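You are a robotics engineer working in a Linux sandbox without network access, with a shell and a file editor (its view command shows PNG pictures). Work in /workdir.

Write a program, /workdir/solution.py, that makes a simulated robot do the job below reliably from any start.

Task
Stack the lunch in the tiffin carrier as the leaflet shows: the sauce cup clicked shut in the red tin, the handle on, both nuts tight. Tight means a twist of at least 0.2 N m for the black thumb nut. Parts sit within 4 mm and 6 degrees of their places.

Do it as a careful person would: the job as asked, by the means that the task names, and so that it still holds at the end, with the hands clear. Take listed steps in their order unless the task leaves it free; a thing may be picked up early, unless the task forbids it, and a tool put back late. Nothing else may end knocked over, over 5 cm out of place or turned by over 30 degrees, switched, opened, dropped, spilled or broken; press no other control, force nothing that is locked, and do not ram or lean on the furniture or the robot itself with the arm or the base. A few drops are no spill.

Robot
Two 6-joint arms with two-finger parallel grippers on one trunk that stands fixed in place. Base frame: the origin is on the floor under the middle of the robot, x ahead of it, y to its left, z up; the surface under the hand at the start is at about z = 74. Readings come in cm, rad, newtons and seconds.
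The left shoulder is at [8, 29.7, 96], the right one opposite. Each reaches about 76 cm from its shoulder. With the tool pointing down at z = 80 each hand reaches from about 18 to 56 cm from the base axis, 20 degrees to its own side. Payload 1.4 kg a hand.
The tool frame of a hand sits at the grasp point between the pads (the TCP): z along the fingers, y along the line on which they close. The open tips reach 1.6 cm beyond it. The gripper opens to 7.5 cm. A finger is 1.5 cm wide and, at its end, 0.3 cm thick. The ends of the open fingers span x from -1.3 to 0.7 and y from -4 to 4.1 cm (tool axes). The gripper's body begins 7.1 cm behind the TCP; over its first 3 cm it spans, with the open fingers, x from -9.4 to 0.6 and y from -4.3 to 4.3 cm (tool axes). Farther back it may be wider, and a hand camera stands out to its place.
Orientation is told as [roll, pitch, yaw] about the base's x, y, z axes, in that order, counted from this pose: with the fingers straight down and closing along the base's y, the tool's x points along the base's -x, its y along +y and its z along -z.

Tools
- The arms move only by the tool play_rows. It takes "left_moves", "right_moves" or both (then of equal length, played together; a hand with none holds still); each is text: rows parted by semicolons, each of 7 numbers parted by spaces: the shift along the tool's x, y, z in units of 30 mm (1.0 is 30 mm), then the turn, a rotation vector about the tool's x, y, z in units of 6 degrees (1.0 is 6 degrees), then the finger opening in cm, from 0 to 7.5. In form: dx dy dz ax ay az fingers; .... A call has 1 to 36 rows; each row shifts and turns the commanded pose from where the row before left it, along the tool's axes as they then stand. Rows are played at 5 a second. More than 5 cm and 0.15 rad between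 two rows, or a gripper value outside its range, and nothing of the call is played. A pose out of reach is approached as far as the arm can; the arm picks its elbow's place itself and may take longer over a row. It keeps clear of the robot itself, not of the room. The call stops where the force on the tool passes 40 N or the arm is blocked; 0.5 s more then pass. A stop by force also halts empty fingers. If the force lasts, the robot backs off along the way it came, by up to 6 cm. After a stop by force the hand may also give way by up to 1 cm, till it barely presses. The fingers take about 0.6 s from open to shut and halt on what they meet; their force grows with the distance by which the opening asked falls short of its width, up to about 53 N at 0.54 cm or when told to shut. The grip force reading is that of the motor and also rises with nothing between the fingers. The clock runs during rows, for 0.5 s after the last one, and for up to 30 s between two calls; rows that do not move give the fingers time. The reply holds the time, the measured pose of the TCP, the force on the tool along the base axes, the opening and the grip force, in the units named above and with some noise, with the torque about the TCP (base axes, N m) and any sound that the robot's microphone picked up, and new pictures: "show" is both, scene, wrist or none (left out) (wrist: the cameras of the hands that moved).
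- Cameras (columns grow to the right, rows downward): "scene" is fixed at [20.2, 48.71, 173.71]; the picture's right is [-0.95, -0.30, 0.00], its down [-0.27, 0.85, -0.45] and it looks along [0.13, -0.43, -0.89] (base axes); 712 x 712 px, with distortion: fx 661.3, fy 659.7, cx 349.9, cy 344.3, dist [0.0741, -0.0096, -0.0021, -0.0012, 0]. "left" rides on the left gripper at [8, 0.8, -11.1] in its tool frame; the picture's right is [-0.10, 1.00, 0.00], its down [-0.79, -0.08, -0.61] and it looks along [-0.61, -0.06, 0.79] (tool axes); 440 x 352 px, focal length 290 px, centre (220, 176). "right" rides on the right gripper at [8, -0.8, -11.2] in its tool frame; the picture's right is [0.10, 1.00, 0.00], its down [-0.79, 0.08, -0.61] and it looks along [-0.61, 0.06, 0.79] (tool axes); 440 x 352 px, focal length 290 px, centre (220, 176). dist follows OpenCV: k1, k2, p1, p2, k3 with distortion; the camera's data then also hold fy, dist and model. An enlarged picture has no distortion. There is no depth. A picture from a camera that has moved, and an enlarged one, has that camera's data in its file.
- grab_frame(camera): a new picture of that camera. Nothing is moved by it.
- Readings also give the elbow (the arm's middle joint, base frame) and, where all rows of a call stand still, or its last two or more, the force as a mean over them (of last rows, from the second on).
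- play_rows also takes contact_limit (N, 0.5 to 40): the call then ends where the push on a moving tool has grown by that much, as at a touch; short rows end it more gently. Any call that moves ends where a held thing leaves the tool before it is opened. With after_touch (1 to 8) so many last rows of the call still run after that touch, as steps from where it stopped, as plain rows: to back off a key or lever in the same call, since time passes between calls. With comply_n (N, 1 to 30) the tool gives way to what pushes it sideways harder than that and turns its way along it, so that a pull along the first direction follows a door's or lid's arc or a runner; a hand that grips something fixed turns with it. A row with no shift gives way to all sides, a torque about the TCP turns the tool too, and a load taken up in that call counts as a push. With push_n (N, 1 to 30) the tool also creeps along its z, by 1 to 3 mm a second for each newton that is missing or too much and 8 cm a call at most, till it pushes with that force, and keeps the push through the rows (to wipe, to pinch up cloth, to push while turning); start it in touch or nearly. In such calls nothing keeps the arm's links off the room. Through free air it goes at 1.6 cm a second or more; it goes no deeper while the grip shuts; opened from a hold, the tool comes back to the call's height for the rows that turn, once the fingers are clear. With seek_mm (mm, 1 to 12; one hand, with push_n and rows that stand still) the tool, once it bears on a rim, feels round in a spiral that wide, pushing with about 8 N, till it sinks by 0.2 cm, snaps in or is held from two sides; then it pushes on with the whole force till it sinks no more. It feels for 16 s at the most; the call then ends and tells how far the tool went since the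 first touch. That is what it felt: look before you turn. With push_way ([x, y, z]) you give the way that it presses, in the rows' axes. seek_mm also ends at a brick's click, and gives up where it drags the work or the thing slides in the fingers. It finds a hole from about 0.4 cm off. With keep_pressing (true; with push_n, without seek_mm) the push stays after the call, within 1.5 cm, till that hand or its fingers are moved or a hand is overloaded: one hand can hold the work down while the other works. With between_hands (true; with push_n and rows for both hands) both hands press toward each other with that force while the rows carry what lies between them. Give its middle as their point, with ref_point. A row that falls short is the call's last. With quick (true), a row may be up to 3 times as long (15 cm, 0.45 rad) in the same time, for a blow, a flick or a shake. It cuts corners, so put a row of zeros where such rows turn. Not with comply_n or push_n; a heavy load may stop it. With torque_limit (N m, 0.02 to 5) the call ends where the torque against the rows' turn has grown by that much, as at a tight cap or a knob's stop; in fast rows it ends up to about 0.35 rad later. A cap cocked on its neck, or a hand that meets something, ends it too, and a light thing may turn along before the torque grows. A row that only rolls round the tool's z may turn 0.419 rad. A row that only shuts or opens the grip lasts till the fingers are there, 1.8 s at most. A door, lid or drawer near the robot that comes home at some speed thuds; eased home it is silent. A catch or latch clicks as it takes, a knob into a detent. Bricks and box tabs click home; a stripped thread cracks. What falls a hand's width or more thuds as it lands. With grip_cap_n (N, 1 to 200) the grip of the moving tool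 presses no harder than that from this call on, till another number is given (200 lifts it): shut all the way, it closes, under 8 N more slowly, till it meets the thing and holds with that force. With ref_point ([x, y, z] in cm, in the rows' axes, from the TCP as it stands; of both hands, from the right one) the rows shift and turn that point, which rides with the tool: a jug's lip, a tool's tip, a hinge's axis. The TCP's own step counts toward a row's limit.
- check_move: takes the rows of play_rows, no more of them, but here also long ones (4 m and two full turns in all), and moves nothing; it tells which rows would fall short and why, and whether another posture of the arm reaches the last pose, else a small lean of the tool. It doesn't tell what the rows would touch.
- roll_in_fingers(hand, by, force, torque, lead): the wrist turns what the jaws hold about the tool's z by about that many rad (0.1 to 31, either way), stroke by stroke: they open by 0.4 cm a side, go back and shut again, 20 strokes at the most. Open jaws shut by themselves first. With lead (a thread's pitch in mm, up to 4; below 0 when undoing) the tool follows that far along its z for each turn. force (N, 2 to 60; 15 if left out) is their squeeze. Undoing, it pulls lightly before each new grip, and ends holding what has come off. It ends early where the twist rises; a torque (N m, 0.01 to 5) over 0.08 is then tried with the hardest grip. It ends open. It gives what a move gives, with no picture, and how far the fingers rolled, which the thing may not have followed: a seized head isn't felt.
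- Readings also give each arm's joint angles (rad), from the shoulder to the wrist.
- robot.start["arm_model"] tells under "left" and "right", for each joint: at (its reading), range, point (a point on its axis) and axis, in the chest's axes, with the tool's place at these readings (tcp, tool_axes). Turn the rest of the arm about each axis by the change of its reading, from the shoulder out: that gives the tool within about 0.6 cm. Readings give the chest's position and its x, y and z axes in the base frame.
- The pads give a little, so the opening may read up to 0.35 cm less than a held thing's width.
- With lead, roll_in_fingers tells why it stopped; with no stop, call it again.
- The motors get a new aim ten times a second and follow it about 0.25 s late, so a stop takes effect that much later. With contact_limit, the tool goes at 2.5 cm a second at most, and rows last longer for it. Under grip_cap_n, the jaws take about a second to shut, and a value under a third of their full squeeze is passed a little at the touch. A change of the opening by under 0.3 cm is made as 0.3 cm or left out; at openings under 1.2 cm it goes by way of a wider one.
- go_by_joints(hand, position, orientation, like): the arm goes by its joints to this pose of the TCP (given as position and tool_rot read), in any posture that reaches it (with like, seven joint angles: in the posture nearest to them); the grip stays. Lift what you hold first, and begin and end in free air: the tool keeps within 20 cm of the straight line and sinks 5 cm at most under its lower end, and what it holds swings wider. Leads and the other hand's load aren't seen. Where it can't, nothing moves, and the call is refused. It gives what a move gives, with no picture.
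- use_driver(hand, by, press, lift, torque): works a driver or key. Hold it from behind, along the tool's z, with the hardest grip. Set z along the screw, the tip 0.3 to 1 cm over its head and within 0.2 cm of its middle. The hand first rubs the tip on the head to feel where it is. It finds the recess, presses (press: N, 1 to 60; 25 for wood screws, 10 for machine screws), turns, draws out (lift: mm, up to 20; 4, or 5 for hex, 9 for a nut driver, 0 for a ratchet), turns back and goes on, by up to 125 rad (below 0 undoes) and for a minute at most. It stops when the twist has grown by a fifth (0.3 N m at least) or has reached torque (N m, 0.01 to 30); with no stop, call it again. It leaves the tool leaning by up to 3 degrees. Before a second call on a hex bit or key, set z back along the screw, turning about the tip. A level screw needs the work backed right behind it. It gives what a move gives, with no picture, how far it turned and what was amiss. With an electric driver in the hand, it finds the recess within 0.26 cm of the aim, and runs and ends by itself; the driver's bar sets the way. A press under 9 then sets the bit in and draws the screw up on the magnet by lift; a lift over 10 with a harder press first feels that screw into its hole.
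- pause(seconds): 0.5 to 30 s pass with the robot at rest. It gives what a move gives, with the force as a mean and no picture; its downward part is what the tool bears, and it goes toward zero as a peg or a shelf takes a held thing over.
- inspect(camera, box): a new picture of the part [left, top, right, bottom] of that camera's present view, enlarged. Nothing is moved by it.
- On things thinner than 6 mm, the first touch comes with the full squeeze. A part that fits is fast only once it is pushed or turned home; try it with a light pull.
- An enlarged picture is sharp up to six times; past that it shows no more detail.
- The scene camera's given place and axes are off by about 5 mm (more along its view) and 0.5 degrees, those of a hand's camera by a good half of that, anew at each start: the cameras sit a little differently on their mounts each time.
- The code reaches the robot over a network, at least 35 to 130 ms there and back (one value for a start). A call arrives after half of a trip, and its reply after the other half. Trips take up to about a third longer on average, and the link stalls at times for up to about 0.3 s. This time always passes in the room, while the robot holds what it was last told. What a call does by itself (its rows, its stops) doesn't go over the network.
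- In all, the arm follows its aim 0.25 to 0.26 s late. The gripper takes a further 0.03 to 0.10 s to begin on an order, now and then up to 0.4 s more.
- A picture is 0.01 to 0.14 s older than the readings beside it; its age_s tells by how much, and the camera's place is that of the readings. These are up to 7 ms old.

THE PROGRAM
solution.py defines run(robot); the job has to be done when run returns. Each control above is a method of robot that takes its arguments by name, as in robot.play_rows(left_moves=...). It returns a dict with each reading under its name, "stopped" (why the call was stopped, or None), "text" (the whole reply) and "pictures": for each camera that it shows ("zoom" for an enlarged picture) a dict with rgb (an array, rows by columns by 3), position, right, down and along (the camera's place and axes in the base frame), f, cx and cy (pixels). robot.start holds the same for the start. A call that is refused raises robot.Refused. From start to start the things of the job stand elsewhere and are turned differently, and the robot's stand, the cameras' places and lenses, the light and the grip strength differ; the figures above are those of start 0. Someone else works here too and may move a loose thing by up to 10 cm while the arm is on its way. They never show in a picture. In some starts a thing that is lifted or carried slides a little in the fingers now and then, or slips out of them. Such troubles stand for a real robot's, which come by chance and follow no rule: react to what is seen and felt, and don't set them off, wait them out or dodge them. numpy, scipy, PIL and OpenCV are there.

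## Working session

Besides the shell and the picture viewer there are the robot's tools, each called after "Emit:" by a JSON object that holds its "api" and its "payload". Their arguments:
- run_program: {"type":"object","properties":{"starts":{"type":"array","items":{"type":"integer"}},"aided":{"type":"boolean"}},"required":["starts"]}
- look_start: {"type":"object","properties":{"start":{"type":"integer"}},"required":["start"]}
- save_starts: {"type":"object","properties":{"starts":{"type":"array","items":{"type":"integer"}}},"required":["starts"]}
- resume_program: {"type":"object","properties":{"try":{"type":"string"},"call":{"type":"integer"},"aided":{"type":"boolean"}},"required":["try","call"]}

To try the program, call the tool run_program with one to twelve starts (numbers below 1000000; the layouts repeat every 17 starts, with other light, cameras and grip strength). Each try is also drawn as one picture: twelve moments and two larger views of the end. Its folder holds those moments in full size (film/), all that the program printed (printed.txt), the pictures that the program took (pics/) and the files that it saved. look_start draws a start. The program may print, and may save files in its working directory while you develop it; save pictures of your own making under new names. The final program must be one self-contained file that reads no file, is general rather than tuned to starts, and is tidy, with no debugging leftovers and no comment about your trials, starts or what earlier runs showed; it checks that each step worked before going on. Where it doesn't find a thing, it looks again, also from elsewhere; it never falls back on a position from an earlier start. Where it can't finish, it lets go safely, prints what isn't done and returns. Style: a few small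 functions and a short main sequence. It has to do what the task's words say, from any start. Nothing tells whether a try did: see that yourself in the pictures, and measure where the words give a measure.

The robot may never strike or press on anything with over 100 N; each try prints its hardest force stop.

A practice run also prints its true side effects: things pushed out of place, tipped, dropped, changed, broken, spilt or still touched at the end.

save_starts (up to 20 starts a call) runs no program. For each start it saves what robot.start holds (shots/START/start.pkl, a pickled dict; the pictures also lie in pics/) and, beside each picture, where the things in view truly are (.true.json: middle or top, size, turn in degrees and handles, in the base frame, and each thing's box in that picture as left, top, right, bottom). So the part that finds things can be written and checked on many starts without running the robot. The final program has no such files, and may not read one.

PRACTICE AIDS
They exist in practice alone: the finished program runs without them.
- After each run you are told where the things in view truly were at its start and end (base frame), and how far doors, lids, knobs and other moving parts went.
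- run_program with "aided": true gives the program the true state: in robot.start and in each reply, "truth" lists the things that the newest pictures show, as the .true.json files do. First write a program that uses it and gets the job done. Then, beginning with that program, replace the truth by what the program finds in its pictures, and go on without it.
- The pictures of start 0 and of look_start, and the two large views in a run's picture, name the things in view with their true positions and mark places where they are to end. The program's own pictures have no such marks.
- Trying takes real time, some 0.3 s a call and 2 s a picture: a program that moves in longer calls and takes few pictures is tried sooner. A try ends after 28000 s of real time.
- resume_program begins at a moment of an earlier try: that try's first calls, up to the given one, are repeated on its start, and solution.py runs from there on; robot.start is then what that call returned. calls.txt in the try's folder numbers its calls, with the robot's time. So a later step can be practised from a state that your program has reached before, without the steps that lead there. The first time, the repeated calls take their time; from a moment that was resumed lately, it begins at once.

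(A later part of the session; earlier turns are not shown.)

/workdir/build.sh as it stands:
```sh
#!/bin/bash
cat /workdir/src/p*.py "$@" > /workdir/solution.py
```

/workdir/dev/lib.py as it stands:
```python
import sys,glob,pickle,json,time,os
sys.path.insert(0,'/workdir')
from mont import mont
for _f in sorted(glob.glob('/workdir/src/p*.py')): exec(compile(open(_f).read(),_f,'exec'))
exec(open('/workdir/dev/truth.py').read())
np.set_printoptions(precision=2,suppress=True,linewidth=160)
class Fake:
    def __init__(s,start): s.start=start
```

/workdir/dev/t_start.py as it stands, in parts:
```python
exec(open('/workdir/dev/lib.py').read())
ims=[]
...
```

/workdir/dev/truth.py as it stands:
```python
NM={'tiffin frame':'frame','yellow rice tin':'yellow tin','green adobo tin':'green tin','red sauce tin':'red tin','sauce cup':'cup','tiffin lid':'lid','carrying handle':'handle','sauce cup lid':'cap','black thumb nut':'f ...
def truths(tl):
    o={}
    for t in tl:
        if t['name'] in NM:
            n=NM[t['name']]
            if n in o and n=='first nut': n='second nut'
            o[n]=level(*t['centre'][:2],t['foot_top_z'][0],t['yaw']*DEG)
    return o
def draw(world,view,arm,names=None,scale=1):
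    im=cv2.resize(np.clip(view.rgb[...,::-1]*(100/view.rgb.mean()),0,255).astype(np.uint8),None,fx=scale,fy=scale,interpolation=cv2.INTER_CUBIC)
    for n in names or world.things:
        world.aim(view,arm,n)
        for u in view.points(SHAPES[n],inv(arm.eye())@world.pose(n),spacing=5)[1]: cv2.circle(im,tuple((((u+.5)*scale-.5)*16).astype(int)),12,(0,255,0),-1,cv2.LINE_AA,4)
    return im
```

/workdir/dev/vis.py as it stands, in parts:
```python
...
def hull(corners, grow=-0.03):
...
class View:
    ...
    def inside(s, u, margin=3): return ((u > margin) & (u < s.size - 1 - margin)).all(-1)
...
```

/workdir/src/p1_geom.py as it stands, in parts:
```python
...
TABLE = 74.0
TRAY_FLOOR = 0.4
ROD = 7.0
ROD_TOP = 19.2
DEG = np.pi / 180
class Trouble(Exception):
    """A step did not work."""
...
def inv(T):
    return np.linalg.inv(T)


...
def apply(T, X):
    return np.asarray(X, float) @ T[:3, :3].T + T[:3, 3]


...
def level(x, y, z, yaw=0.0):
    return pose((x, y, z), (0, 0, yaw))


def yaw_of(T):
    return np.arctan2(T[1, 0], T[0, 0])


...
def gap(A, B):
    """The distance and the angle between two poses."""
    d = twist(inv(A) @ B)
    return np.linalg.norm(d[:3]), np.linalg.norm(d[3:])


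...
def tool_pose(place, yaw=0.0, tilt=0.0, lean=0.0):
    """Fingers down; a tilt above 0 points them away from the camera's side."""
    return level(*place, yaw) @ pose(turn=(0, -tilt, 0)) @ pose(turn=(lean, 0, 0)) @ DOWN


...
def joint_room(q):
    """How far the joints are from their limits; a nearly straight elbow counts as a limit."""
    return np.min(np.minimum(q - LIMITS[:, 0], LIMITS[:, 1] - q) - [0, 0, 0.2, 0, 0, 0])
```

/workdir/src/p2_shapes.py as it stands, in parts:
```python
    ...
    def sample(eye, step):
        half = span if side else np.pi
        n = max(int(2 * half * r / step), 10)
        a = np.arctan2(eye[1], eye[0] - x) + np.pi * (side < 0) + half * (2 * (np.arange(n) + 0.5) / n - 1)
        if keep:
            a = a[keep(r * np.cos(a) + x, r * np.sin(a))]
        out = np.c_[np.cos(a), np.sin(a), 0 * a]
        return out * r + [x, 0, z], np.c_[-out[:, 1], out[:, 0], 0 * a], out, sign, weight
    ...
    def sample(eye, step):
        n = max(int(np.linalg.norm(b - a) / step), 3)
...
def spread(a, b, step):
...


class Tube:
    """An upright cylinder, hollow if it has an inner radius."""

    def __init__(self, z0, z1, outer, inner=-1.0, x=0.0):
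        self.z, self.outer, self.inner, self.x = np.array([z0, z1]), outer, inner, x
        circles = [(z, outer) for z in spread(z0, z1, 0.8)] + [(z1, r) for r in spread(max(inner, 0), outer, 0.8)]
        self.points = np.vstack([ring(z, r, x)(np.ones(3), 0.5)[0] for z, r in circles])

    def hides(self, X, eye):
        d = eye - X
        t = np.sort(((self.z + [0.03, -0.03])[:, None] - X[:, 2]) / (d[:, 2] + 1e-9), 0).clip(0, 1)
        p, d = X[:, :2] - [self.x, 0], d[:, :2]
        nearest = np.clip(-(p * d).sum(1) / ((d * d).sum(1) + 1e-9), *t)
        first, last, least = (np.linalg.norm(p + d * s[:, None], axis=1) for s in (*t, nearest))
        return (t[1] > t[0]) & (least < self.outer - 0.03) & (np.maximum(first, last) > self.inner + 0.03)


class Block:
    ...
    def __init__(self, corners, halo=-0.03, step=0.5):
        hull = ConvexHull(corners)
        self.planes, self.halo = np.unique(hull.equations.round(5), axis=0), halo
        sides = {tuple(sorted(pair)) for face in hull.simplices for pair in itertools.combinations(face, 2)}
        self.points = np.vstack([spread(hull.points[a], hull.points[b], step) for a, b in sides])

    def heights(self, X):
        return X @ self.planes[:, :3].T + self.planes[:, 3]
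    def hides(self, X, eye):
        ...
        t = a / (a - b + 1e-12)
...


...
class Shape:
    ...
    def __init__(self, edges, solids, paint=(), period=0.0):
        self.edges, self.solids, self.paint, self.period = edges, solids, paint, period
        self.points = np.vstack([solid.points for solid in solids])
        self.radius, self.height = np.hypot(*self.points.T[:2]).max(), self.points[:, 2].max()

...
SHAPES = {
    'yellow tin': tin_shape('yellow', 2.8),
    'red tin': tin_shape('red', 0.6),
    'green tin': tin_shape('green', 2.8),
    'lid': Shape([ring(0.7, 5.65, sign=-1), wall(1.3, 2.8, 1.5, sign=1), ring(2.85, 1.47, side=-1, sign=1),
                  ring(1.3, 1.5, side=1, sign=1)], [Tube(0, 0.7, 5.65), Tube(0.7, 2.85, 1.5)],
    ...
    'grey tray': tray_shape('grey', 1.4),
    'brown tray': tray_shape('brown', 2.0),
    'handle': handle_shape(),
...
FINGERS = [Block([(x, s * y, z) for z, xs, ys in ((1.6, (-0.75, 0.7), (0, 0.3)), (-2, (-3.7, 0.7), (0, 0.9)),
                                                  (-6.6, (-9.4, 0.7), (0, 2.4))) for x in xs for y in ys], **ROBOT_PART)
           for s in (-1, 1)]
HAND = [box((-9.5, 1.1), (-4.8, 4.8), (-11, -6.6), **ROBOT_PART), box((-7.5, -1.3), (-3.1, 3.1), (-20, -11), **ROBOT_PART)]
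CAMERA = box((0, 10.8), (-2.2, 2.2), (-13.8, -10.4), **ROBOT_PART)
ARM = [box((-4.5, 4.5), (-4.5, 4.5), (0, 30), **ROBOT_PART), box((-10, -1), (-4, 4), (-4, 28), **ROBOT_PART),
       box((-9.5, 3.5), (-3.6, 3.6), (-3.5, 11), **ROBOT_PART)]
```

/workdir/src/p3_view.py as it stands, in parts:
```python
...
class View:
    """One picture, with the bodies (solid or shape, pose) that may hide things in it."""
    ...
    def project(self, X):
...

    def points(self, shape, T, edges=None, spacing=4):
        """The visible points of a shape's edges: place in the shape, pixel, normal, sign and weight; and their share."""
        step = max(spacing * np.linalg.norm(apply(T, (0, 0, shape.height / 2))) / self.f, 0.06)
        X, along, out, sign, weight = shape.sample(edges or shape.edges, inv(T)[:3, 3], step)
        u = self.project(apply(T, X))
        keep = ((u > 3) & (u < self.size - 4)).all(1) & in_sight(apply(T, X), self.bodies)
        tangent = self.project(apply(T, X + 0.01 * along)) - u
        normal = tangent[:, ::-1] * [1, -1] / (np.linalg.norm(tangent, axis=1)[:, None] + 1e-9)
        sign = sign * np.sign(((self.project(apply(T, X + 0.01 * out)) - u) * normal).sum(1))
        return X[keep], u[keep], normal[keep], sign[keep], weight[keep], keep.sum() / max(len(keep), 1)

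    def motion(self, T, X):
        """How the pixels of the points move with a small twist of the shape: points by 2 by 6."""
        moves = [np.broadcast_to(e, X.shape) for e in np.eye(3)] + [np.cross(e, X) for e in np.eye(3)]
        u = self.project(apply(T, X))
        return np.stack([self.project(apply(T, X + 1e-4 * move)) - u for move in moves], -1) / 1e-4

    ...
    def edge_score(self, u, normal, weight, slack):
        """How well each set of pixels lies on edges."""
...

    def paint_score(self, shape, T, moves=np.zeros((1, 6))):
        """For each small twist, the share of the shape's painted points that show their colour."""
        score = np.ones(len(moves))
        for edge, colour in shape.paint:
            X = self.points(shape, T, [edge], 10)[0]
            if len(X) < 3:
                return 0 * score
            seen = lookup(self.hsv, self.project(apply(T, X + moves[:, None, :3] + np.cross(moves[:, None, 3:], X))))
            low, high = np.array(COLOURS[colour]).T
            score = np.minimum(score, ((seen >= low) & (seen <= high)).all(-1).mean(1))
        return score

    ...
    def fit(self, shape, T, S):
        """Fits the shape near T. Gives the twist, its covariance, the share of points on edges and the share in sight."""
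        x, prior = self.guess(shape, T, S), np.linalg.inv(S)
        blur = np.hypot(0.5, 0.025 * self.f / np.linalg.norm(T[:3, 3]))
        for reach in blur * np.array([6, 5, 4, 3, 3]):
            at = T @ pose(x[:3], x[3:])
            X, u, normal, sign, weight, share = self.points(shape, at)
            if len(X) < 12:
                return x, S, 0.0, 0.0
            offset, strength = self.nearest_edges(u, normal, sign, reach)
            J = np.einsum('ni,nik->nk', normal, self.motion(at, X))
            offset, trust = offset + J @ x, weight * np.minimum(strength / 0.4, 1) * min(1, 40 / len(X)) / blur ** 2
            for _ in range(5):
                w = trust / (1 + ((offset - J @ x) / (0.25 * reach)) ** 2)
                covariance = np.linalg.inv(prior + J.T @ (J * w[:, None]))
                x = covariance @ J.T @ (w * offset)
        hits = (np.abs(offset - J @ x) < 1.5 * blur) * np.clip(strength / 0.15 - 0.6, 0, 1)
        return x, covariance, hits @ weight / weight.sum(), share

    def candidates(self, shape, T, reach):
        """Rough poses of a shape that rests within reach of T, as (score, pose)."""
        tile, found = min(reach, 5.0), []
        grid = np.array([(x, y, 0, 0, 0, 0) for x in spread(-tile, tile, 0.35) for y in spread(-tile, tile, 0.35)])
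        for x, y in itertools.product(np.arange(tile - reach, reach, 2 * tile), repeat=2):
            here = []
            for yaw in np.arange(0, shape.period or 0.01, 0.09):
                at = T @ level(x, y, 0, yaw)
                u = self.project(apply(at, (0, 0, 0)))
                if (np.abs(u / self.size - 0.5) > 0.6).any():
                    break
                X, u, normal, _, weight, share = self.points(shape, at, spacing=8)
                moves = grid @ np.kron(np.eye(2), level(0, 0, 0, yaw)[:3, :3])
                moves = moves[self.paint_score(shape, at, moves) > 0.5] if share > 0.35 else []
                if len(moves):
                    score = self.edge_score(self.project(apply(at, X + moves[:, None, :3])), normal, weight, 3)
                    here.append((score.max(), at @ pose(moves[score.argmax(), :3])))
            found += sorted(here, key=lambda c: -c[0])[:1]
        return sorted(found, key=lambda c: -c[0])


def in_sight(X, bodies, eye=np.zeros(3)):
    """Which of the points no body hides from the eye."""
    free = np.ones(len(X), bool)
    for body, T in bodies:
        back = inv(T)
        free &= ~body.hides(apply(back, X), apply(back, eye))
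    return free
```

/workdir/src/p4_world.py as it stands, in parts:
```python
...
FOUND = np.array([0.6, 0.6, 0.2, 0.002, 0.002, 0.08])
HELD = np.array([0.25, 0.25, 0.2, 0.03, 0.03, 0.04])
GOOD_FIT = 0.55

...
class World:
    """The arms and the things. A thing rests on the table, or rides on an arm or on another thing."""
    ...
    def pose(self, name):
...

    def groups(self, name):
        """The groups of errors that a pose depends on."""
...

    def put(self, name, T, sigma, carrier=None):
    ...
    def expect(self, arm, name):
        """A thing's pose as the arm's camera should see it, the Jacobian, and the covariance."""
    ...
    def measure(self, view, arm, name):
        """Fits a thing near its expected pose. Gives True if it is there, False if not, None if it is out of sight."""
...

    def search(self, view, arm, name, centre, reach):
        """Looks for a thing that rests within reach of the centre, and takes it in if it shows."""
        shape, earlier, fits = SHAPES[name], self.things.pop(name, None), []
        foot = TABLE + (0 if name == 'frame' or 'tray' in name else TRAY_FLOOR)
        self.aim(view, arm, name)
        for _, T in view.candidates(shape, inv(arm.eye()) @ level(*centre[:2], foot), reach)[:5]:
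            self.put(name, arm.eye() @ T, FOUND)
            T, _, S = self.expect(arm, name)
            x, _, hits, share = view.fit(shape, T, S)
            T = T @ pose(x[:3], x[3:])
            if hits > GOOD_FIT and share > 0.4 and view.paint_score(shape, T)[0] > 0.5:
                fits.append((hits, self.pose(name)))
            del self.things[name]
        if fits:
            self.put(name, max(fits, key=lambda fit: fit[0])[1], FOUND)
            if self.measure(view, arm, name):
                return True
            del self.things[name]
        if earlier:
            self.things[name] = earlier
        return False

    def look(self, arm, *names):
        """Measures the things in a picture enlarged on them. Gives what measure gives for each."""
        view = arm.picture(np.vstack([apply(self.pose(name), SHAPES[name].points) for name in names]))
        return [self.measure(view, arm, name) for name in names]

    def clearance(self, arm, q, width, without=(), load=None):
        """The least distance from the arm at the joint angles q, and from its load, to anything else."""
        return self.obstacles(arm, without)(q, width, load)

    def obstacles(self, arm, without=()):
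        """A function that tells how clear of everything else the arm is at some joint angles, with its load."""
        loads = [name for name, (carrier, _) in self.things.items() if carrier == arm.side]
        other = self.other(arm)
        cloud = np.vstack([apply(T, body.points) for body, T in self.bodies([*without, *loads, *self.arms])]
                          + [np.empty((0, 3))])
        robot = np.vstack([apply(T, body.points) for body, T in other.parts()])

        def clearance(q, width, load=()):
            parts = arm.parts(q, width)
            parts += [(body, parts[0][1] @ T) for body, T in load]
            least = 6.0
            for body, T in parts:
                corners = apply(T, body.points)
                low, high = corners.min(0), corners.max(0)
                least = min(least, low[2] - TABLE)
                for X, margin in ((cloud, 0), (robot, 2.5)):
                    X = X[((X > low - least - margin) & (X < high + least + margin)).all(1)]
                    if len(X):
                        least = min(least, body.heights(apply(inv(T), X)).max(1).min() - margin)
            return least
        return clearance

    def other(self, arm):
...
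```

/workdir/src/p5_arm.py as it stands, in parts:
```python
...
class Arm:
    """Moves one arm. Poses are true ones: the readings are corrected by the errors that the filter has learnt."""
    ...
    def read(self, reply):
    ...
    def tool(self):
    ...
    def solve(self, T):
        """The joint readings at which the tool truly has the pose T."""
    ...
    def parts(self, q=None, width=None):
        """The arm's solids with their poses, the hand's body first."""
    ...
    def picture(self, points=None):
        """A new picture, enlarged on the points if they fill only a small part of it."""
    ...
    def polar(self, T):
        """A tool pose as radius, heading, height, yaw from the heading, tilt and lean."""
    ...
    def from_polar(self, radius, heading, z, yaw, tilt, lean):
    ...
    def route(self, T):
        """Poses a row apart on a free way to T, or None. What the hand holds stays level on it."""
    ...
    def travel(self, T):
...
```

View /tmp/m.png

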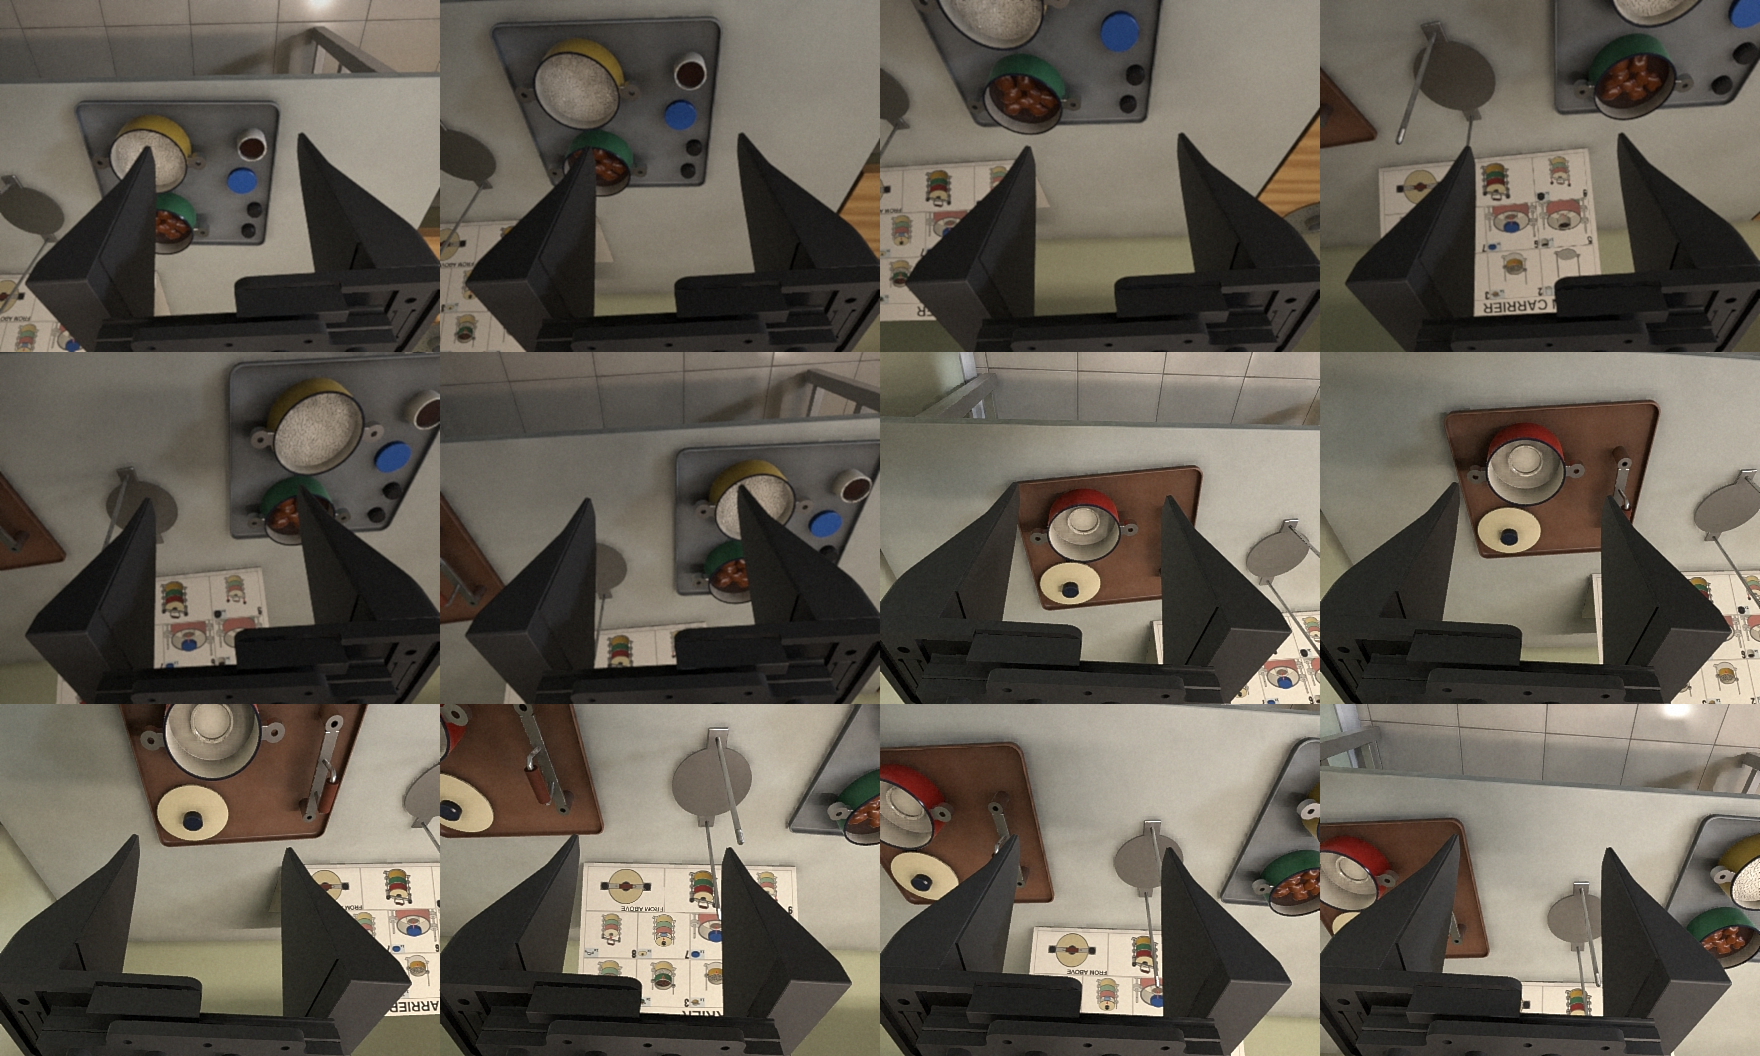

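```bash
cd /workdir
python3 - <<'E'
import re
p='/workdir/src/p3_view.py'; s=open(p).read()
a=s.index('    def candidates('); b=s.index('def in_sight')
s=s[:a]+'''    def candidates(self, shape, T, reach):
        """Rough poses of a shape that rests within reach of T, the likeliest first."""
        tile, found = min(reach, 5.0), []
        step = min(0.5, reach / 6)
        grid = np.array([(x, y, 0) for x in spread(-tile, tile, step) for y in spread(-tile, tile, step)])
        for x, y in itertools.product(np.arange(tile - reach, reach, 2 * tile), repeat=2):
            middle = T @ pose((x, y, 0))
            tops = apply(middle, grid + (0, 0, min(shape.height, 5)))
            places = grid[self.inside(self.project(tops)) & in_sight(tops, self.bodies * (shape.radius < 6))]
            slack = int(np.clip(1.5 + 0.5 * step * self.f / np.linalg.norm(middle[:3, 3]), 3, 6))
            here = []
            for yaw in np.arange(0, shape.period or 0.01, 0.08) if len(places) else ():
                at, moves = middle @ level(0, 0, 0, yaw), places @ level(0, 0, 0, yaw)[:3, :3]
                moves = moves[self.paint_score(shape, at, moves) > 0.5]
                if len(moves):
                    X, _, normal, _, weight = self.samples(shape, at, shape.edges, 8)
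                    score = self.edge_score(self.project(apply(at, X + moves[:, None])), normal, weight, slack)
                    here.append((score.max(), at @ pose(moves[score.argmax()])))
            found += sorted(here, key=lambda c: -c[0])[:1]
        return [T for score, T in sorted(found, key=lambda c: -c[0]) if score > 0.1]


def in_sight(X, bodies, eye=np.zeros(3)):
    """Which of the points no body hides from the eye."""
    free = np.ones(len(X), bool)
    rays = (X - eye) / np.linalg.norm(X - eye, axis=1)[:, None]
    for body, T in bodies:
        middle = apply(T, body.middle) - eye
        if (middle @ middle - (rays @ middle) ** 2 < body.size ** 2).any():
            back = inv(T)
            free &= ~body.hides(apply(back, X), apply(back, eye))
    return free

'''
a=s.index('    def points('); b=s.index('    def motion')
s=s[:a]+'''    def inside(self, u):
        return ((u > 3) & (u < self.size - 4)).all(-1)

    def samples(self, shape, T, edges, spacing):
        """Points on those edges of a shape that face the camera: place in the shape, pixel, normal, sign, weight."""
        step = max(spacing * np.linalg.norm(apply(T, shape.middle)) / self.f, 0.06)
        X, along, out, sign, weight = shape.sample(edges, inv(T)[:3, 3], step)
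        u = self.project(apply(T, X))
        tangent = self.project(apply(T, X + 0.01 * along)) - u
        normal = tangent[:, ::-1] * [1, -1] / (np.linalg.norm(tangent, axis=1)[:, None] + 1e-9)
        return X, u, normal, sign * np.sign(((self.project(apply(T, X + 0.01 * out)) - u) * normal).sum(1)), weight

    def points(self, shape, T, spacing=4):
        """The samples that are in sight, and their share."""
        samples = self.samples(shape, T, shape.edges, spacing)
        keep = self.inside(samples[1]) & in_sight(apply(T, samples[0]), self.bodies)
        return [column[keep] for column in samples] + [samples[4] @ keep / samples[4].sum()]

'''+s[b:]
s=s.replace('''moves=np.zeros((1, 6))):
        """For each small twist,''','''moves=np.zeros((1, 3))):
        """For each shift of the shape,''').replace('''X = self.points(shape, T, [edge], 10)[0]
            if len(X) < 3:''','''X = self.samples(shape, T, [edge], 10)[0]
            if len(X) < 3:''').replace("X + moves[:, None, :3] + np.cross(moves[:, None, 3:], X))))","X + moves[:, None])))")
s=s.replace('''        return x, covariance, hits @ weight / weight.sum(), share
''','''        telling = [hits @ w / w.sum() for w in (weight, 1.0 * (weight > 1)) if w.sum() > 11]
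        return x, covariance, min(telling[0], telling[-1] + 0.2) if telling else 0.0, share
''')
open(p,'w').write(s)

p='/workdir/src/p2_shapes.py'; s=open(p).read()
s=s.replace('''        self.points = np.vstack([spread(hull.points[a], hull.points[b], step) for a, b in sides])
''','''        self.points = np.vstack([spread(hull.points[a], hull.points[b], step) for a, b in sides])
        self.middle, self.size = ball_round(self.points)
''').replace('''        self.radius, self.height = np''','''        self.middle, self.size = ball_round(self.points)
        self.radius, self.height = np''').replace('''class Tube:''','''def ball_round(points):
    middle = (points.min(0) + points.max(0)) / 2
    return middle, np.linalg.norm(points - middle, axis=1).max() + 0.5


class Tube:''')
open(p,'w').write(s)

p='/workdir/src/p4_world.py'; s=open(p).read()
a=s.index('    def search('); b=s.index('    def look(')
s=s[:a]+'''    def sightings(self, view, arm, name, centre, reach):
        """Where a thing may rest within reach of the centre, as (share of its edges found, pose), the best first."""
        shape, fits = SHAPES[name], []
        foot = TABLE + (0 if name == 'frame' or 'tray' in name else TRAY_FLOOR)
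        self.aim(view, arm, name)
        for T in view.candidates(shape, inv(arm.eye()) @ level(*centre[:2], foot), reach)[:6]:
            self.put(name, arm.eye() @ T, FOUND)
            T, J, S = self.expect(arm, name)
            x, _, hits, share = view.fit(shape, T, S)
            moved = (self.errors.cov @ J.T @ np.linalg.solve(S, x))[self.errors.groups[name]]
            if share > 0.5 and view.paint_score(shape, T @ pose(x[:3], x[3:]))[0] > 0.5:
                fits.append((hits, self.pose(name) @ pose(moved[:3], moved[3:])))
            del self.things[name]
        return sorted(fits, key=lambda fit: -fit[0])

    def search(self, view, arm, name, centre, reach):
        """Looks for a thing within reach of the centre, and takes it in if an enlarged picture bears it out."""
        for hits, T in self.sightings(view, arm, name, centre, reach)[:3]:
            if hits > GOOD_FIT - 0.15:
                close = arm.picture(apply(T, SHAPES[name].points))
                for hits, T in self.sightings(close, arm, name, T[:3, 3], 0.6):
                    self.put(name, T, FOUND)
                    if hits > GOOD_FIT + 0.05 and self.measure(close, arm, name):
                        return True
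                    del self.things[name]
        return False

'''+s[b:]
a=s.index('    def clearance(self, arm, q'); b=s.index('    def obstacles(')
s=s[:a]+s[b:]
s=s.replace('''for body, T in other.parts()])
''','''for body, T in other.parts()])[:None if other.side not in without else 0]
''')
open(p,'w').write(s)
E
cat > src/p6_look.py <<'E'

# ---------------------------------------------------------------- looking

SIGHT = 19 * DEG  # the middle of the field that the fingers leave free, from the tool's z


def park(arm):
    """Takes the hand up and out to its own side."""
    T = arm.from_polar(23, 0.9 * np.sign(arm.origin[1, 3]), 6, 0, 5 * DEG, 0)
    if gap(arm.tool(), T)[0] > 3:
        arm.travel(T)


def view_poses(arm, centre, distances, slopes):
    """Tool poses in reach from which the camera sees the centre, as (pose, camera place, distance, slope)."""
    heading = arm.polar(pose(centre))[1]
    for distance, slope, swing in itertools.product(distances, np.radians(slopes), np.radians(np.arange(-75, 76, 15))):
        yaw = heading + swing
        eye = centre - distance * np.array([np.cos(slope) * np.cos(yaw), np.cos(slope) * np.sin(yaw), -np.sin(slope)])
        T = tool_pose(eye, yaw, np.pi / 2 - slope - SIGHT) @ pose(-arm.mount[:3, 3])
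        if joint_room(arm.solve(T)) > 0.05 and arm.polar(T)[0] > 17 and eye[0] > 8:
            yield T, eye, distance, slope


def go_to_first(arm, poses):
    """Travels to the first of the poses to which there is a free way."""
    clearance = arm.world.obstacles(arm)
    free = (T for T in poses if clearance(arm.solve(T), arm.width) > 3)
    for T in itertools.islice(free, 5):
        if arm.route(T):
            arm.travel(T)
            return True
    return False


def watch(arm, names, elsewhere=False):
    """Brings the arm's camera to where it sees the things well."""
    world = arm.world
    centre = np.mean([apply(world.pose(name), SHAPES[name].middle) for name in names], 0)
    bodies = {name: world.bodies([name, arm.side]) for name in names}

    def worth(T, eye, distance, slope):
        seen = []
        for name, others in bodies.items():
            shape, P = SHAPES[name], world.pose(name)
            X, *_, weight = shape.sample(shape.edges, apply(inv(P), eye), 0.8)
            seen.append(in_sight(apply(P, X), others, eye) @ weight ** 2 / (weight @ weight))
        again = elsewhere * np.exp(-np.linalg.norm(eye - arm.eye()[:3, 3]) / 8)
        return np.mean(seen) - distance / 80 - 0.3 * abs(slope - 40 * DEG) - 0.02 * abs(arm.solve(T)[4:]).sum() - again

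    options = sorted(view_poses(arm, centre, (26, 31, 37, 44), (25, 35, 45, 55, 65)), key=lambda view: -worth(*view))
    return go_to_first(arm, [view[0] for view in options])


def overlook(arm, centre):
    """Brings the arm's camera high over a place, with the fingers above the height of the rods."""
    options = view_poses(arm, np.r_[centre[:2], TABLE + 2], (36, 40, 44, 48), (45, 52, 60, 68, 76))
    options = [view for view in options if view[0][2, 3] > TABLE + ROD_TOP + 5 and view[0][0, 3] < 46]
    options.sort(key=lambda view: view[2] / 20 + abs(view[3] - 58 * DEG) + 0.3 * abs(arm.solve(view[0])[4:]).sum())
    return go_to_first(arm, [view[0] for view in options])


def nearest_arm(world, place):
    return min(world.arms.values(), key=lambda arm: np.linalg.norm(arm.origin[:2, 3] - place[:2]))


def find(world, name, centre, reach):
    """Finds a thing near the centre: from where the camera is, then from other places and farther around."""
    world.things.pop(name, None)
    arm = nearest_arm(world, centre)
    for attempt in range(12):
        if attempt:
            angle = 2.4 * attempt
            aim = centre[:2] + (attempt > 1) * min(4 + 1.5 * attempt, 18) * np.array([np.cos(angle), np.sin(angle)])
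            arm = nearest_arm(world, aim)
            park(world.other(arm))
            if not overlook(arm, aim):
                continue
        view = arm.picture()
        for known in list(world.things):
            world.measure(view, arm, known)
        if world.search(view, arm, name, centre, reach + 10 * (attempt > 5)):
            return
    raise Trouble(f'the {name} is not to be seen')


def survey(world):
    """Finds all things. Each arm begins ahead of itself; a tin leads to its tray, and the tray to the rest."""
    place = lambda name: world.pose(name)[:3, 3]
    for arm in world.arms.values():
        park(arm)
    for side, tin, tray, others in (('right', 'red tin', 'brown tray', ('lid', 'handle')),
                                    ('left', 'yellow tin', 'grey tray', ('green tin', 'cap', 'cup', *NUTS))):
        ahead = apply(world.arms[side].origin, (34, -10, 0))
        park(world.other(world.arms[side]))
        overlook(world.arms[side], ahead)
        find(world, tin, ahead, 25)
        find(world, tray, place(tin), 15)
        for name in others:
            find(world, name, place(tray), 15)
    find(world, 'frame', (place('grey tray') + place('brown tray')) / 2, 15)

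E
sed -i "s/^ROD_TOP = 19.2/ROD_TOP = 19.2\nNUTS = ('first nut', 'second nut')/" src/p1_geom.py
cat > dev/dbg.py <<'E'

import pickle, time
FITS = []; EVENTS = []; _state = dict(n=0)
_view0 = Arm.view
def _view(self, picture):
    v = _view0(self, picture); v.picture = picture; _state['n'] += 1; v.n = _state['n']; v.side = self.side; return v
Arm.view = _view
_fit0 = View.fit
def _fit(self, shape, T, S):
    r = _fit0(self, shape, T, S); self.last = r
    if r[3] > 0.2: FITS.append(dict(n=self.n, side=self.side, pic=self.picture, name=self.name, T=T, S=S, r=r, bodies=self.tags, world=self.eye @ T @ pose(r[0][:3], r[0][3:]), mode=_state.get('mode')))
    return r
View.fit = _fit
_ALL = [*FINGERS, *HAND, CAMERA, *ARM, *SHAPES.values()]
_aim0 = World.aim
def _aim(self, view, arm, name):
    _aim0(self, view, arm, name); view.name = name; view.eye = arm.eye()
    view.tags = [([i for i, b in enumerate(_ALL) if b is body][0], T.astype(np.float32)) for body, T in view.bodies]
World.aim = _aim
_meas0 = World.measure
def _meas(self, view, arm, name):
    _state['mode'] = 'measure'; r = _meas0(self, view, arm, name); _state['mode'] = 'search'
    if r is not None: FITS[-1]['ok'] = r; log(f'  see {arm.side[0]}#{view.n} {name} {r} hits {view.last[2]:.2f} share {view.last[3]:.2f} x {view.last[0].round(2)}')
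    return r
World.measure = _meas
_logf = []
def log(*a):
    _logf.append(' '.join(str(x) for x in a))
def dump():
    open('log.txt', 'w').write('\n'.join(_logf) + '\n'); pickle.dump(FITS, open('fits.pkl', 'wb'))
np.set_printoptions(precision=2, suppress=True, linewidth=200)
E
cat > dev/exp6.py <<'E'
def run(robot):
    w=World(robot); t=time.process_time()
    try: survey(w)
    except Trouble as e: print(e)
    finally:
        dump(); pickle.dump({n:w.pose(n) for n in w.things},open('poses.pkl','wb')); print('cpu',round(time.process_time()-t),'pics',_state['n'])
E
cat > dev/t_sweep.py <<'E'
exec(open('/workdir/dev/lib.py').read())
LAY=pickle.load(open('dev/layouts.pkl','rb'))
for s in map(int,sys.argv[1:]):
    st,log=pickle.load(open(f'runs/007_start{s}/log.pkl','rb')); w=World(Fake(st)); tr=LAY[s%17]; t0=time.time(); out=[]
    for k,(r,side,p) in enumerate(log):
        for a in w.arms.values(): a.read(r)
        arm=w.arms[side]; v=arm.view(p)
        for n in list(w.things): w.measure(v,arm,n)
        for n in SHAPES:
            if n in w.things or n not in tr or ((side=='left')==(n in('red tin','lid','handle','brown tray')) and n!='frame'): continue
            for h,T in w.sightings(v,arm,n,tr[n][:3,3]+[4,-3,0],15)[:3]:
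                d=min(np.linalg.norm((T-tr[m])[:2,3]) for m in tr if SHAPES[m] is SHAPES[n]); per=SHAPES[n].period
                dy=abs((yaw_of(T)-yaw_of(tr[n])+per/2)%per-per/2) if per else 0
                ok=d<2.5 and dy<.2
                if h>.35: out.append(f'{k}:{n}:{h:.2f}'+('' if ok else '!yaw' if d<2.5 else '!!'))
                if ok and h>.6: w.put(n,T,FOUND); w.measure(v,arm,n); break
    print(s,round(time.time()-t0),' '.join(out),'MISSING',[n for n in SHAPES if n not in w.things])
E
(python3 dev/t_sweep.py 17 19 21 > /tmp/a.txt &  python3 dev/t_sweep.py 26 28 22 > /tmp/b.txt; wait); cat /tmp/a.txt /tmp/b.txt
```

```text
Traceback (most recent call last):
  File "/workdir/dev/t_sweep.py", line 11, in <module>
    for h,T in w.sightings(v,arm,n,tr[n][:3,3]+[4,-3,0],15)[:3]:
               ~~~~~~~~~~~^^^^^^^^^^^^^^^^^^^^^^^^^^^^^^^^^
  File "/workdir/src/p4_world.py", line 110, in sightings
    for T in view.candidates(shape, inv(arm.eye()) @ level(*centre[:2], foot), reach)[:6]:
             ~~~~~~~~~~~~~~~^^^^^^^^^^^^^^^^^^^^^^^^^^^^^^^^^^^^^^^^^^^^^^^^^^^^^^^^^
  File "/workdir/src/p3_view.py", line 157, in candidates
    places = grid[self.inside(self.project(tops)) & in_sight(tops, self.bodies * (shape.radius < 6))]
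                                                                   ~~~~~~~~~~~~^~~~~~~~~~~~~~~~~~~~
TypeError: can't multiply sequence by non-int of type 'numpy.bool'
Traceback (most recent call last):
  File "/workdir/dev/t_sweep.py", line 11, in <module>
    for h,T in w.sightings(v,arm,n,tr[n][:3,3]+[4,-3,0],15)[:3]:
               ~~~~~~~~~~~^^^^^^^^^^^^^^^^^^^^^^^^^^^^^^^^^
  File "/workdir/src/p4_world.py", line 110, in sightings
    for T in view.candidates(shape, inv(arm.eye()) @ level(*centre[:2], foot), reach)[:6]:
             ~~~~~~~~~~~~~~~^^^^^^^^^^^^^^^^^^^^^^^^^^^^^^^^^^^^^^^^^^^^^^^^^^^^^^^^^
  File "/workdir/src/p3_view.py", line 157, in candidates
    places = grid[self.inside(self.project(tops)) & in_sight(tops, self.bodies * (shape.radius < 6))]
                                                                   ~~~~~~~~~~~~^~~~~~~~~~~~~~~~~~~~
TypeError: can't multiply sequence by non-int of type 'numpy.bool'
```

```bash
cd /workdir; sed -i 's/self.bodies \* (shape.radius < 6))/self.bodies if shape.radius < 6 else ())/' src/p3_view.py; export OMP_NUM_THREADS=1 OPENBLAS_NUM_THREADS=1; (python3 dev/t_sweep.py 17 19 21 > /tmp/a.txt &  python3 dev/t_sweep.py 26 28 22 > /tmp/b.txt; wait); cat /tmp/a.txt /tmp/b.txt
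```

```text
17 13 0:yellow tin:0.89 0:green tin:0.82 0:grey tray:0.96 0:cap:1.00 0:cup:0.85 0:first nut:1.00 0:second nut:1.00 3:frame:0.95 6:red tin:0.96 6:lid:0.99 6:handle:0.87 MISSING ['brown tray']
19 11 0:yellow tin:0.96 0:grey tray:0.96 0:cap:1.00 0:cup:0.89 0:first nut:1.00 0:second nut:1.00 1:green tin:0.86 3:frame:0.61!! 3:frame:0.57!! 3:frame:0.57!yaw 4:frame:0.77 6:red tin:0.80 6:lid:0.72 6:brown tray:1.00 6:handle:0.61 MISSING []
21 11 0:yellow tin:0.93 0:grey tray:0.96 0:cap:0.93 0:cup:0.92 0:first nut:1.00 0:second nut:1.00 1:green tin:0.77 4:frame:0.85 6:red tin:0.88 6:brown tray:0.98 6:handle:0.76 7:lid:0.97 MISSING []
26 12 0:yellow tin:0.80 0:grey tray:0.97 0:cap:0.96 0:cup:0.86 0:first nut:1.00 0:second nut:1.00 1:green tin:0.76 2:frame:0.37!! 3:frame:0.89 6:red tin:0.94 6:lid:0.89 6:brown tray:0.92 6:handle:0.50!! 6:handle:0.36!! 8:handle:0.85 MISSING []
28 9 0:yellow tin:0.60!yaw 0:yellow tin:0.55!yaw 0:yellow tin:0.43!yaw 0:cap:1.00 0:cup:0.89 0:first nut:1.00 0:second nut:1.00 1:yellow tin:0.97 2:green tin:0.92 3:frame:0.91 6:red tin:0.91 6:brown tray:0.96 6:handle:0.78 8:lid:0.99 MISSING ['grey tray']
22 11 0:yellow tin:0.64!yaw 0:yellow tin:0.56!! 0:yellow tin:0.49!yaw 0:grey tray:0.99 0:cup:0.94 0:first nut:0.51!! 0:first nut:0.50!! 0:second nut:0.52!! 0:second nut:0.43!! 1:yellow tin:0.95 1:green tin:0.91 1:cap:1.00 1:first nut:1.00 1:second nut:1.00 3:frame:0.62!! 4:frame:0.95 6:red tin:0.86 6:lid:0.94 6:brown tray:0.99 6:handle:0.87 MISSING []
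```

```bash
cd /workdir; sed -i 's/^GOOD_FIT = 0.55/GOOD_FIT = 0.6/' src/p4_world.py; sed -i 's/if hits > GOOD_FIT + 0.05 and/if hits > GOOD_FIT + 0.08 and/; s/if hits > GOOD_FIT - 0.15:/if hits > GOOD_FIT - 0.1:/' src/p4_world.py; ./build.sh dev/dbg.py dev/exp6.py
```

```text
(no output)
```

Emit:
{"api": "run_program", "payload": {"starts": [17,39,45,48,49,50]}}

```text
start 17: the program ran to its end; ended at 109 s after 71 calls; force stops 0; side effects: none; picture: runs/008_start17/film.png
truly, at the start (base frame, cm): tiffin frame middle [44.3, -5.1, 83.6], turned -159.0 degrees; yellow rice tin middle [32.2, 19.7, 76.9], turned -93.0 degrees; green adobo tin middle [46.2, 19.0, 76.9], turned -93.0 degrees; red sauce tin middle [29.9, -41.8, 76.9], turned -88.0 degrees; sauce cup middle [30.0, 35.5, 75.8], turned 30.0 degrees; tiffin lid middle [45.0, -44.1, 75.9], turned -34.0 degrees; carrying handle middle [36.3, -27.5, 78.5], turned 2.0 degrees; sauce cup lid middle [38.8, 32.9, 74.9], turned 87.0 degrees; black thumb nut middle [44.3, 36.0, 75.2], turned 97.0 degrees; black thumb nut middle [52.2, 29.7, 75.2], turned -87.0 degrees; brown tray middle [36.8, -37.5, 75.0], turned -88.0 degrees; grey tray middle [39.4, 23.4, 74.7], turned -93.0 degrees
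truly, at the end (base frame, cm): tiffin frame middle [44.3, -5.1, 83.6], turned -159.0 degrees; yellow rice tin middle [32.2, 19.7, 76.9], turned -93.0 degrees; green adobo tin middle [46.2, 19.0, 76.9], turned -93.0 degrees; red sauce tin middle [29.9, -41.8, 76.9], turned -88.0 degrees; sauce cup middle [30.0, 35.5, 75.8], turned 30.0 degrees; tiffin lid middle [45.0, -44.1, 75.9], turned -34.0 degrees; carrying handle middle [36.3, -27.5, 78.5], turned 2.0 degrees; sauce cup lid middle [38.8, 32.9, 74.9], turned 87.0 degrees; black thumb nut middle [44.3, 36.0, 75.2], turned 97.0 degrees; black thumb nut middle [52.2, 29.7, 75.2], turned -87.0 degrees; brown tray middle [36.8, -37.5, 75.0], turned -88.0 degrees; leaflet middle [70.6, -10.1, 87.3], turned -99.0 degrees; grey tray middle [39.4, 23.4, 74.7], turned -93.0 degrees
cpu 31 pics 49

start 39: the program ran to its end; ended at 97 s after 48 calls; force stops 0; side effects: none; picture: runs/008_start39/film.png
truly, at the start (base frame, cm): tiffin frame middle [44.8, -23.1, 83.6], turned -85.0 degrees; yellow rice tin middle [38.9, 2.8, 76.9], turned -91.0 degrees; green adobo tin middle [52.9, 2.7, 76.9], turned -91.0 degrees; red sauce tin middle [41.6, -55.8, 76.9], turned -84.0 degrees; sauce cup middle [37.1, 16.3, 75.8], turned 89.0 degrees; tiffin lid middle [55.2, -52.8, 75.9], turned 173.0 degrees; carrying handle middle [47.1, -41.1, 78.5], turned 6.0 degrees; sauce cup lid middle [45.1, 16.2, 74.9], turned 89.0 degrees; black thumb nut middle [50.9, 16.2, 75.2], turned 89.0 degrees; black thumb nut middle [56.4, 16.1, 75.2], turned 89.0 degrees; brown tray middle [48.2, -51.0, 75.0], turned -84.0 degrees; grey tray middle [46.0, 6.7, 74.7], turned -91.0 degrees
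truly, at the end (base frame, cm): tiffin frame middle [44.8, -23.1, 83.6], turned -85.0 degrees; yellow rice tin middle [38.9, 2.8, 76.9], turned -91.0 degrees; green adobo tin middle [52.9, 2.7, 76.9], turned -91.0 degrees; red sauce tin middle [41.6, -55.8, 76.9], turned -84.0 degrees; sauce cup middle [37.1, 16.3, 75.8], turned 89.0 degrees; tiffin lid middle [55.2, -52.8, 75.9], turned 173.0 degrees; carrying handle middle [47.1, -41.1, 78.5], turned 6.0 degrees; sauce cup lid middle [45.1, 16.2, 74.9], turned 89.0 degrees; black thumb nut middle [50.9, 16.2, 75.2], turned 89.0 degrees; black thumb nut middle [56.4, 16.1, 75.2], turned 89.0 degrees; brown tray middle [48.2, -51.0, 75.0], turned -84.0 degrees; grey tray middle [46.0, 6.7, 74.7], turned -91.0 degrees; leaflet middle [80.2, -12.8, 87.3], turned -93.0 degrees
cpu 23 pics 35

start 45: the program ran to its end; ended at 63 s after 44 calls; force stops 0; side effects: none; picture: runs/008_start45/film.png
truly, at the start (base frame, cm): tiffin frame middle [45.3, -14.9, 83.6], turned -60.0 degrees; yellow rice tin middle [43.0, 10.1, 76.9], turned -90.0 degrees; green adobo tin middle [57.0, 10.0, 76.9], turned -90.0 degrees; red sauce tin middle [39.0, -52.9, 76.9], turned 157.0 degrees; sauce cup middle [41.1, 23.6, 75.8], turned 90.0 degrees; tiffin lid middle [54.7, -54.5, 75.9], turned 76.0 degrees; carrying handle middle [51.4, -38.3, 78.5], turned -14.0 degrees; sauce cup lid middle [49.1, 23.5, 74.9], turned 90.0 degrees; black thumb nut middle [57.3, 26.8, 75.2], turned 174.0 degrees; black thumb nut middle [60.0, 22.5, 75.2], turned 122.0 degrees; brown tray middle [49.0, -48.0, 75.0], turned -104.0 degrees
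truly, at the end (base frame, cm): tiffin frame middle [45.3, -14.9, 83.6], turned -60.0 degrees; yellow rice tin middle [43.0, 10.1, 76.9], turned -90.0 degrees; green adobo tin middle [57.0, 10.0, 76.9], turned -90.0 degrees; red sauce tin middle [39.0, -52.9, 76.9], turned 157.0 degrees; sauce cup middle [41.1, 23.6, 75.8], turned 90.0 degrees; tiffin lid middle [54.7, -54.5, 75.9], turned 76.0 degrees; carrying handle middle [51.4, -38.3, 78.5], turned -14.0 degrees; sauce cup lid middle [49.1, 23.5, 74.9], turned 90.0 degrees; black thumb nut middle [57.3, 26.8, 75.2], turned 174.0 degrees; black thumb nut middle [60.0, 22.5, 75.2], turned 122.0 degrees; brown tray middle [49.0, -48.0, 75.0], turned -104.0 degrees; grey tray middle [50.1, 14.0, 74.7], turned -90.0 degrees
cpu 23 pics 35

start 48: the program ran to its end; ended at 55 s after 34 calls; force stops 0; side effects: none; picture: runs/008_start48/film.png
truly, at the start (base frame, cm): tiffin frame middle [55.3, -8.7, 83.6], turned -42.0 degrees; yellow rice tin middle [40.5, 19.4, 76.9], turned -93.0 degrees; green adobo tin middle [54.4, 18.5, 76.9], turned -93.0 degrees; red sauce tin middle [40.9, -40.7, 76.9], turned -101.0 degrees; sauce cup middle [39.3, 33.0, 75.8], turned 87.0 degrees; tiffin lid middle [55.2, -42.8, 75.9], turned 15.0 degrees; carrying handle middle [50.4, -28.2, 78.5], turned -11.0 degrees; sauce cup lid middle [47.3, 32.5, 74.9], turned 87.0 degrees; black thumb nut middle [53.0, 32.1, 75.2], turned 87.0 degrees; black thumb nut middle [58.5, 31.8, 75.2], turned 87.0 degrees; brown tray middle [48.6, -38.1, 75.0], turned -101.0 degrees; grey tray middle [47.7, 22.9, 74.7], turned -93.0 degrees
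truly, at the end (base frame, cm): tiffin frame middle [55.3, -8.7, 83.6], turned -42.0 degrees; yellow rice tin middle [40.5, 19.4, 76.9], turned -93.0 degrees; green adobo tin middle [54.4, 18.5, 76.9], turned -93.0 degrees; red sauce tin middle [40.9, -40.7, 76.9], turned -101.0 degrees; sauce cup middle [39.3, 33.0, 75.8], turned 87.0 degrees; tiffin lid middle [55.2, -42.8, 75.9], turned 15.0 degrees; carrying handle middle [50.4, -28.2, 78.5], turned -11.0 degrees; sauce cup lid middle [47.3, 32.5, 74.9], turned 87.0 degrees; black thumb nut middle [53.0, 32.1, 75.2], turned 87.0 degrees; black thumb nut middle [58.5, 31.8, 75.2], turned 87.0 degrees; brown tray middle [48.6, -38.1, 75.0], turned -101.0 degrees
cpu 20 pics 28

start 49: the program ran to its end; ended at 123 s after 67 calls; force stops 0; side effects: none; picture: runs/008_start49/film.png
truly, at the start (base frame, cm): tiffin frame middle [29.2, -8.0, 83.6], turned 115.0 degrees; yellow rice tin middle [28.5, 19.8, 76.9], turned -94.0 degrees; green adobo tin middle [41.7, 19.8, 76.9], turned -87.0 degrees; red sauce tin middle [25.3, -42.2, 76.9], turned -90.0 degrees; sauce cup middle [25.8, 33.2, 75.8], turned 102.0 degrees; tiffin lid middle [40.6, -37.8, 75.9], turned -110.0 degrees; carrying handle middle [32.4, -28.2, 78.5], turned 0.0 degrees; sauce cup lid middle [33.1, 32.9, 74.9], turned 93.0 degrees; black thumb nut middle [38.9, 33.1, 75.2], turned 93.0 degrees; black thumb nut middle [47.0, 34.5, 75.2], turned -69.0 degrees; grey tray middle [34.6, 23.4, 74.7], turned -87.0 degrees; leaflet middle [67.2, 2.3, 87.3], turned -85.0 degrees; brown tray middle [32.3, -38.2, 75.0], turned -90.0 degrees
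truly, at the end (base frame, cm): tiffin frame middle [29.2, -8.0, 83.6], turned 115.0 degrees; yellow rice tin middle [28.5, 19.8, 76.9], turned -94.0 degrees; green adobo tin middle [41.7, 19.8, 76.9], turned -87.0 degrees; red sauce tin middle [25.3, -42.2, 76.9], turned -90.0 degrees; sauce cup middle [25.8, 33.2, 75.8], turned 102.0 degrees; tiffin lid middle [40.6, -37.8, 75.9], turned -110.0 degrees; carrying handle middle [32.4, -28.2, 78.5], turned 0.0 degrees; sauce cup lid middle [33.1, 32.9, 74.9], turned 93.0 degrees; black thumb nut middle [38.9, 33.1, 75.2], turned 93.0 degrees; black thumb nut middle [47.0, 34.5, 75.2], turned -69.0 degrees; brown tray middle [32.3, -38.2, 75.0], turned -90.0 degrees; grey tray middle [34.6, 23.4, 74.7], turned -87.0 degrees; leaflet middle [67.2, 2.3, 87.3], turned -85.0 degrees
cpu 30 pics 44

start 50: the program ran to its end; ended at 74 s after 39 calls; force stops 0; side effects: none; picture: runs/008_start50/film.png
truly, at the start (base frame, cm): tiffin frame middle [48.1, -1.5, 83.6], turned -103.0 degrees; yellow rice tin middle [37.9, 23.3, 76.9], turned -81.0 degrees; green adobo tin middle [51.8, 25.5, 76.9], turned -81.0 degrees; red sauce tin middle [38.8, -35.6, 76.9], turned -96.0 degrees; sauce cup middle [35.1, 35.4, 75.8], turned 117.0 degrees; tiffin lid middle [52.6, -38.0, 75.9], turned 84.0 degrees; carrying handle middle [47.2, -22.3, 78.5], turned -6.0 degrees; sauce cup lid middle [41.7, 37.6, 74.9], turned 99.0 degrees; black thumb nut middle [47.4, 38.5, 75.2], turned 99.0 degrees; black thumb nut middle [51.9, 37.6, 75.2], turned 80.0 degrees; brown tray middle [46.2, -32.3, 75.0], turned -96.0 degrees; grey tray middle [44.2, 28.3, 74.7], turned -81.0 degrees
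truly, at the end (base frame, cm): tiffin frame middle [48.1, -1.5, 83.6], turned -103.0 degrees; yellow rice tin middle [37.9, 23.3, 76.9], turned -81.0 degrees; green adobo tin middle [51.8, 25.5, 76.9], turned -81.0 degrees; red sauce tin middle [38.8, -35.6, 76.9], turned -96.0 degrees; sauce cup middle [35.1, 35.4, 75.8], turned 117.0 degrees; tiffin lid middle [52.6, -38.0, 75.9], turned 84.0 degrees; carrying handle middle [47.2, -22.3, 78.5], turned -6.0 degrees; sauce cup lid middle [41.7, 37.6, 74.9], turned 99.0 degrees; black thumb nut middle [47.4, 38.5, 75.2], turned 99.0 degrees; black thumb nut middle [51.9, 37.6, 75.2], turned 80.0 degrees; grey tray middle [44.2, 28.3, 74.7], turned -81.0 degrees; brown tray middle [46.2, -32.3, 75.0], turned -96.0 degrees
the yellow tin is not to be seen
cpu 18 pics 25
```

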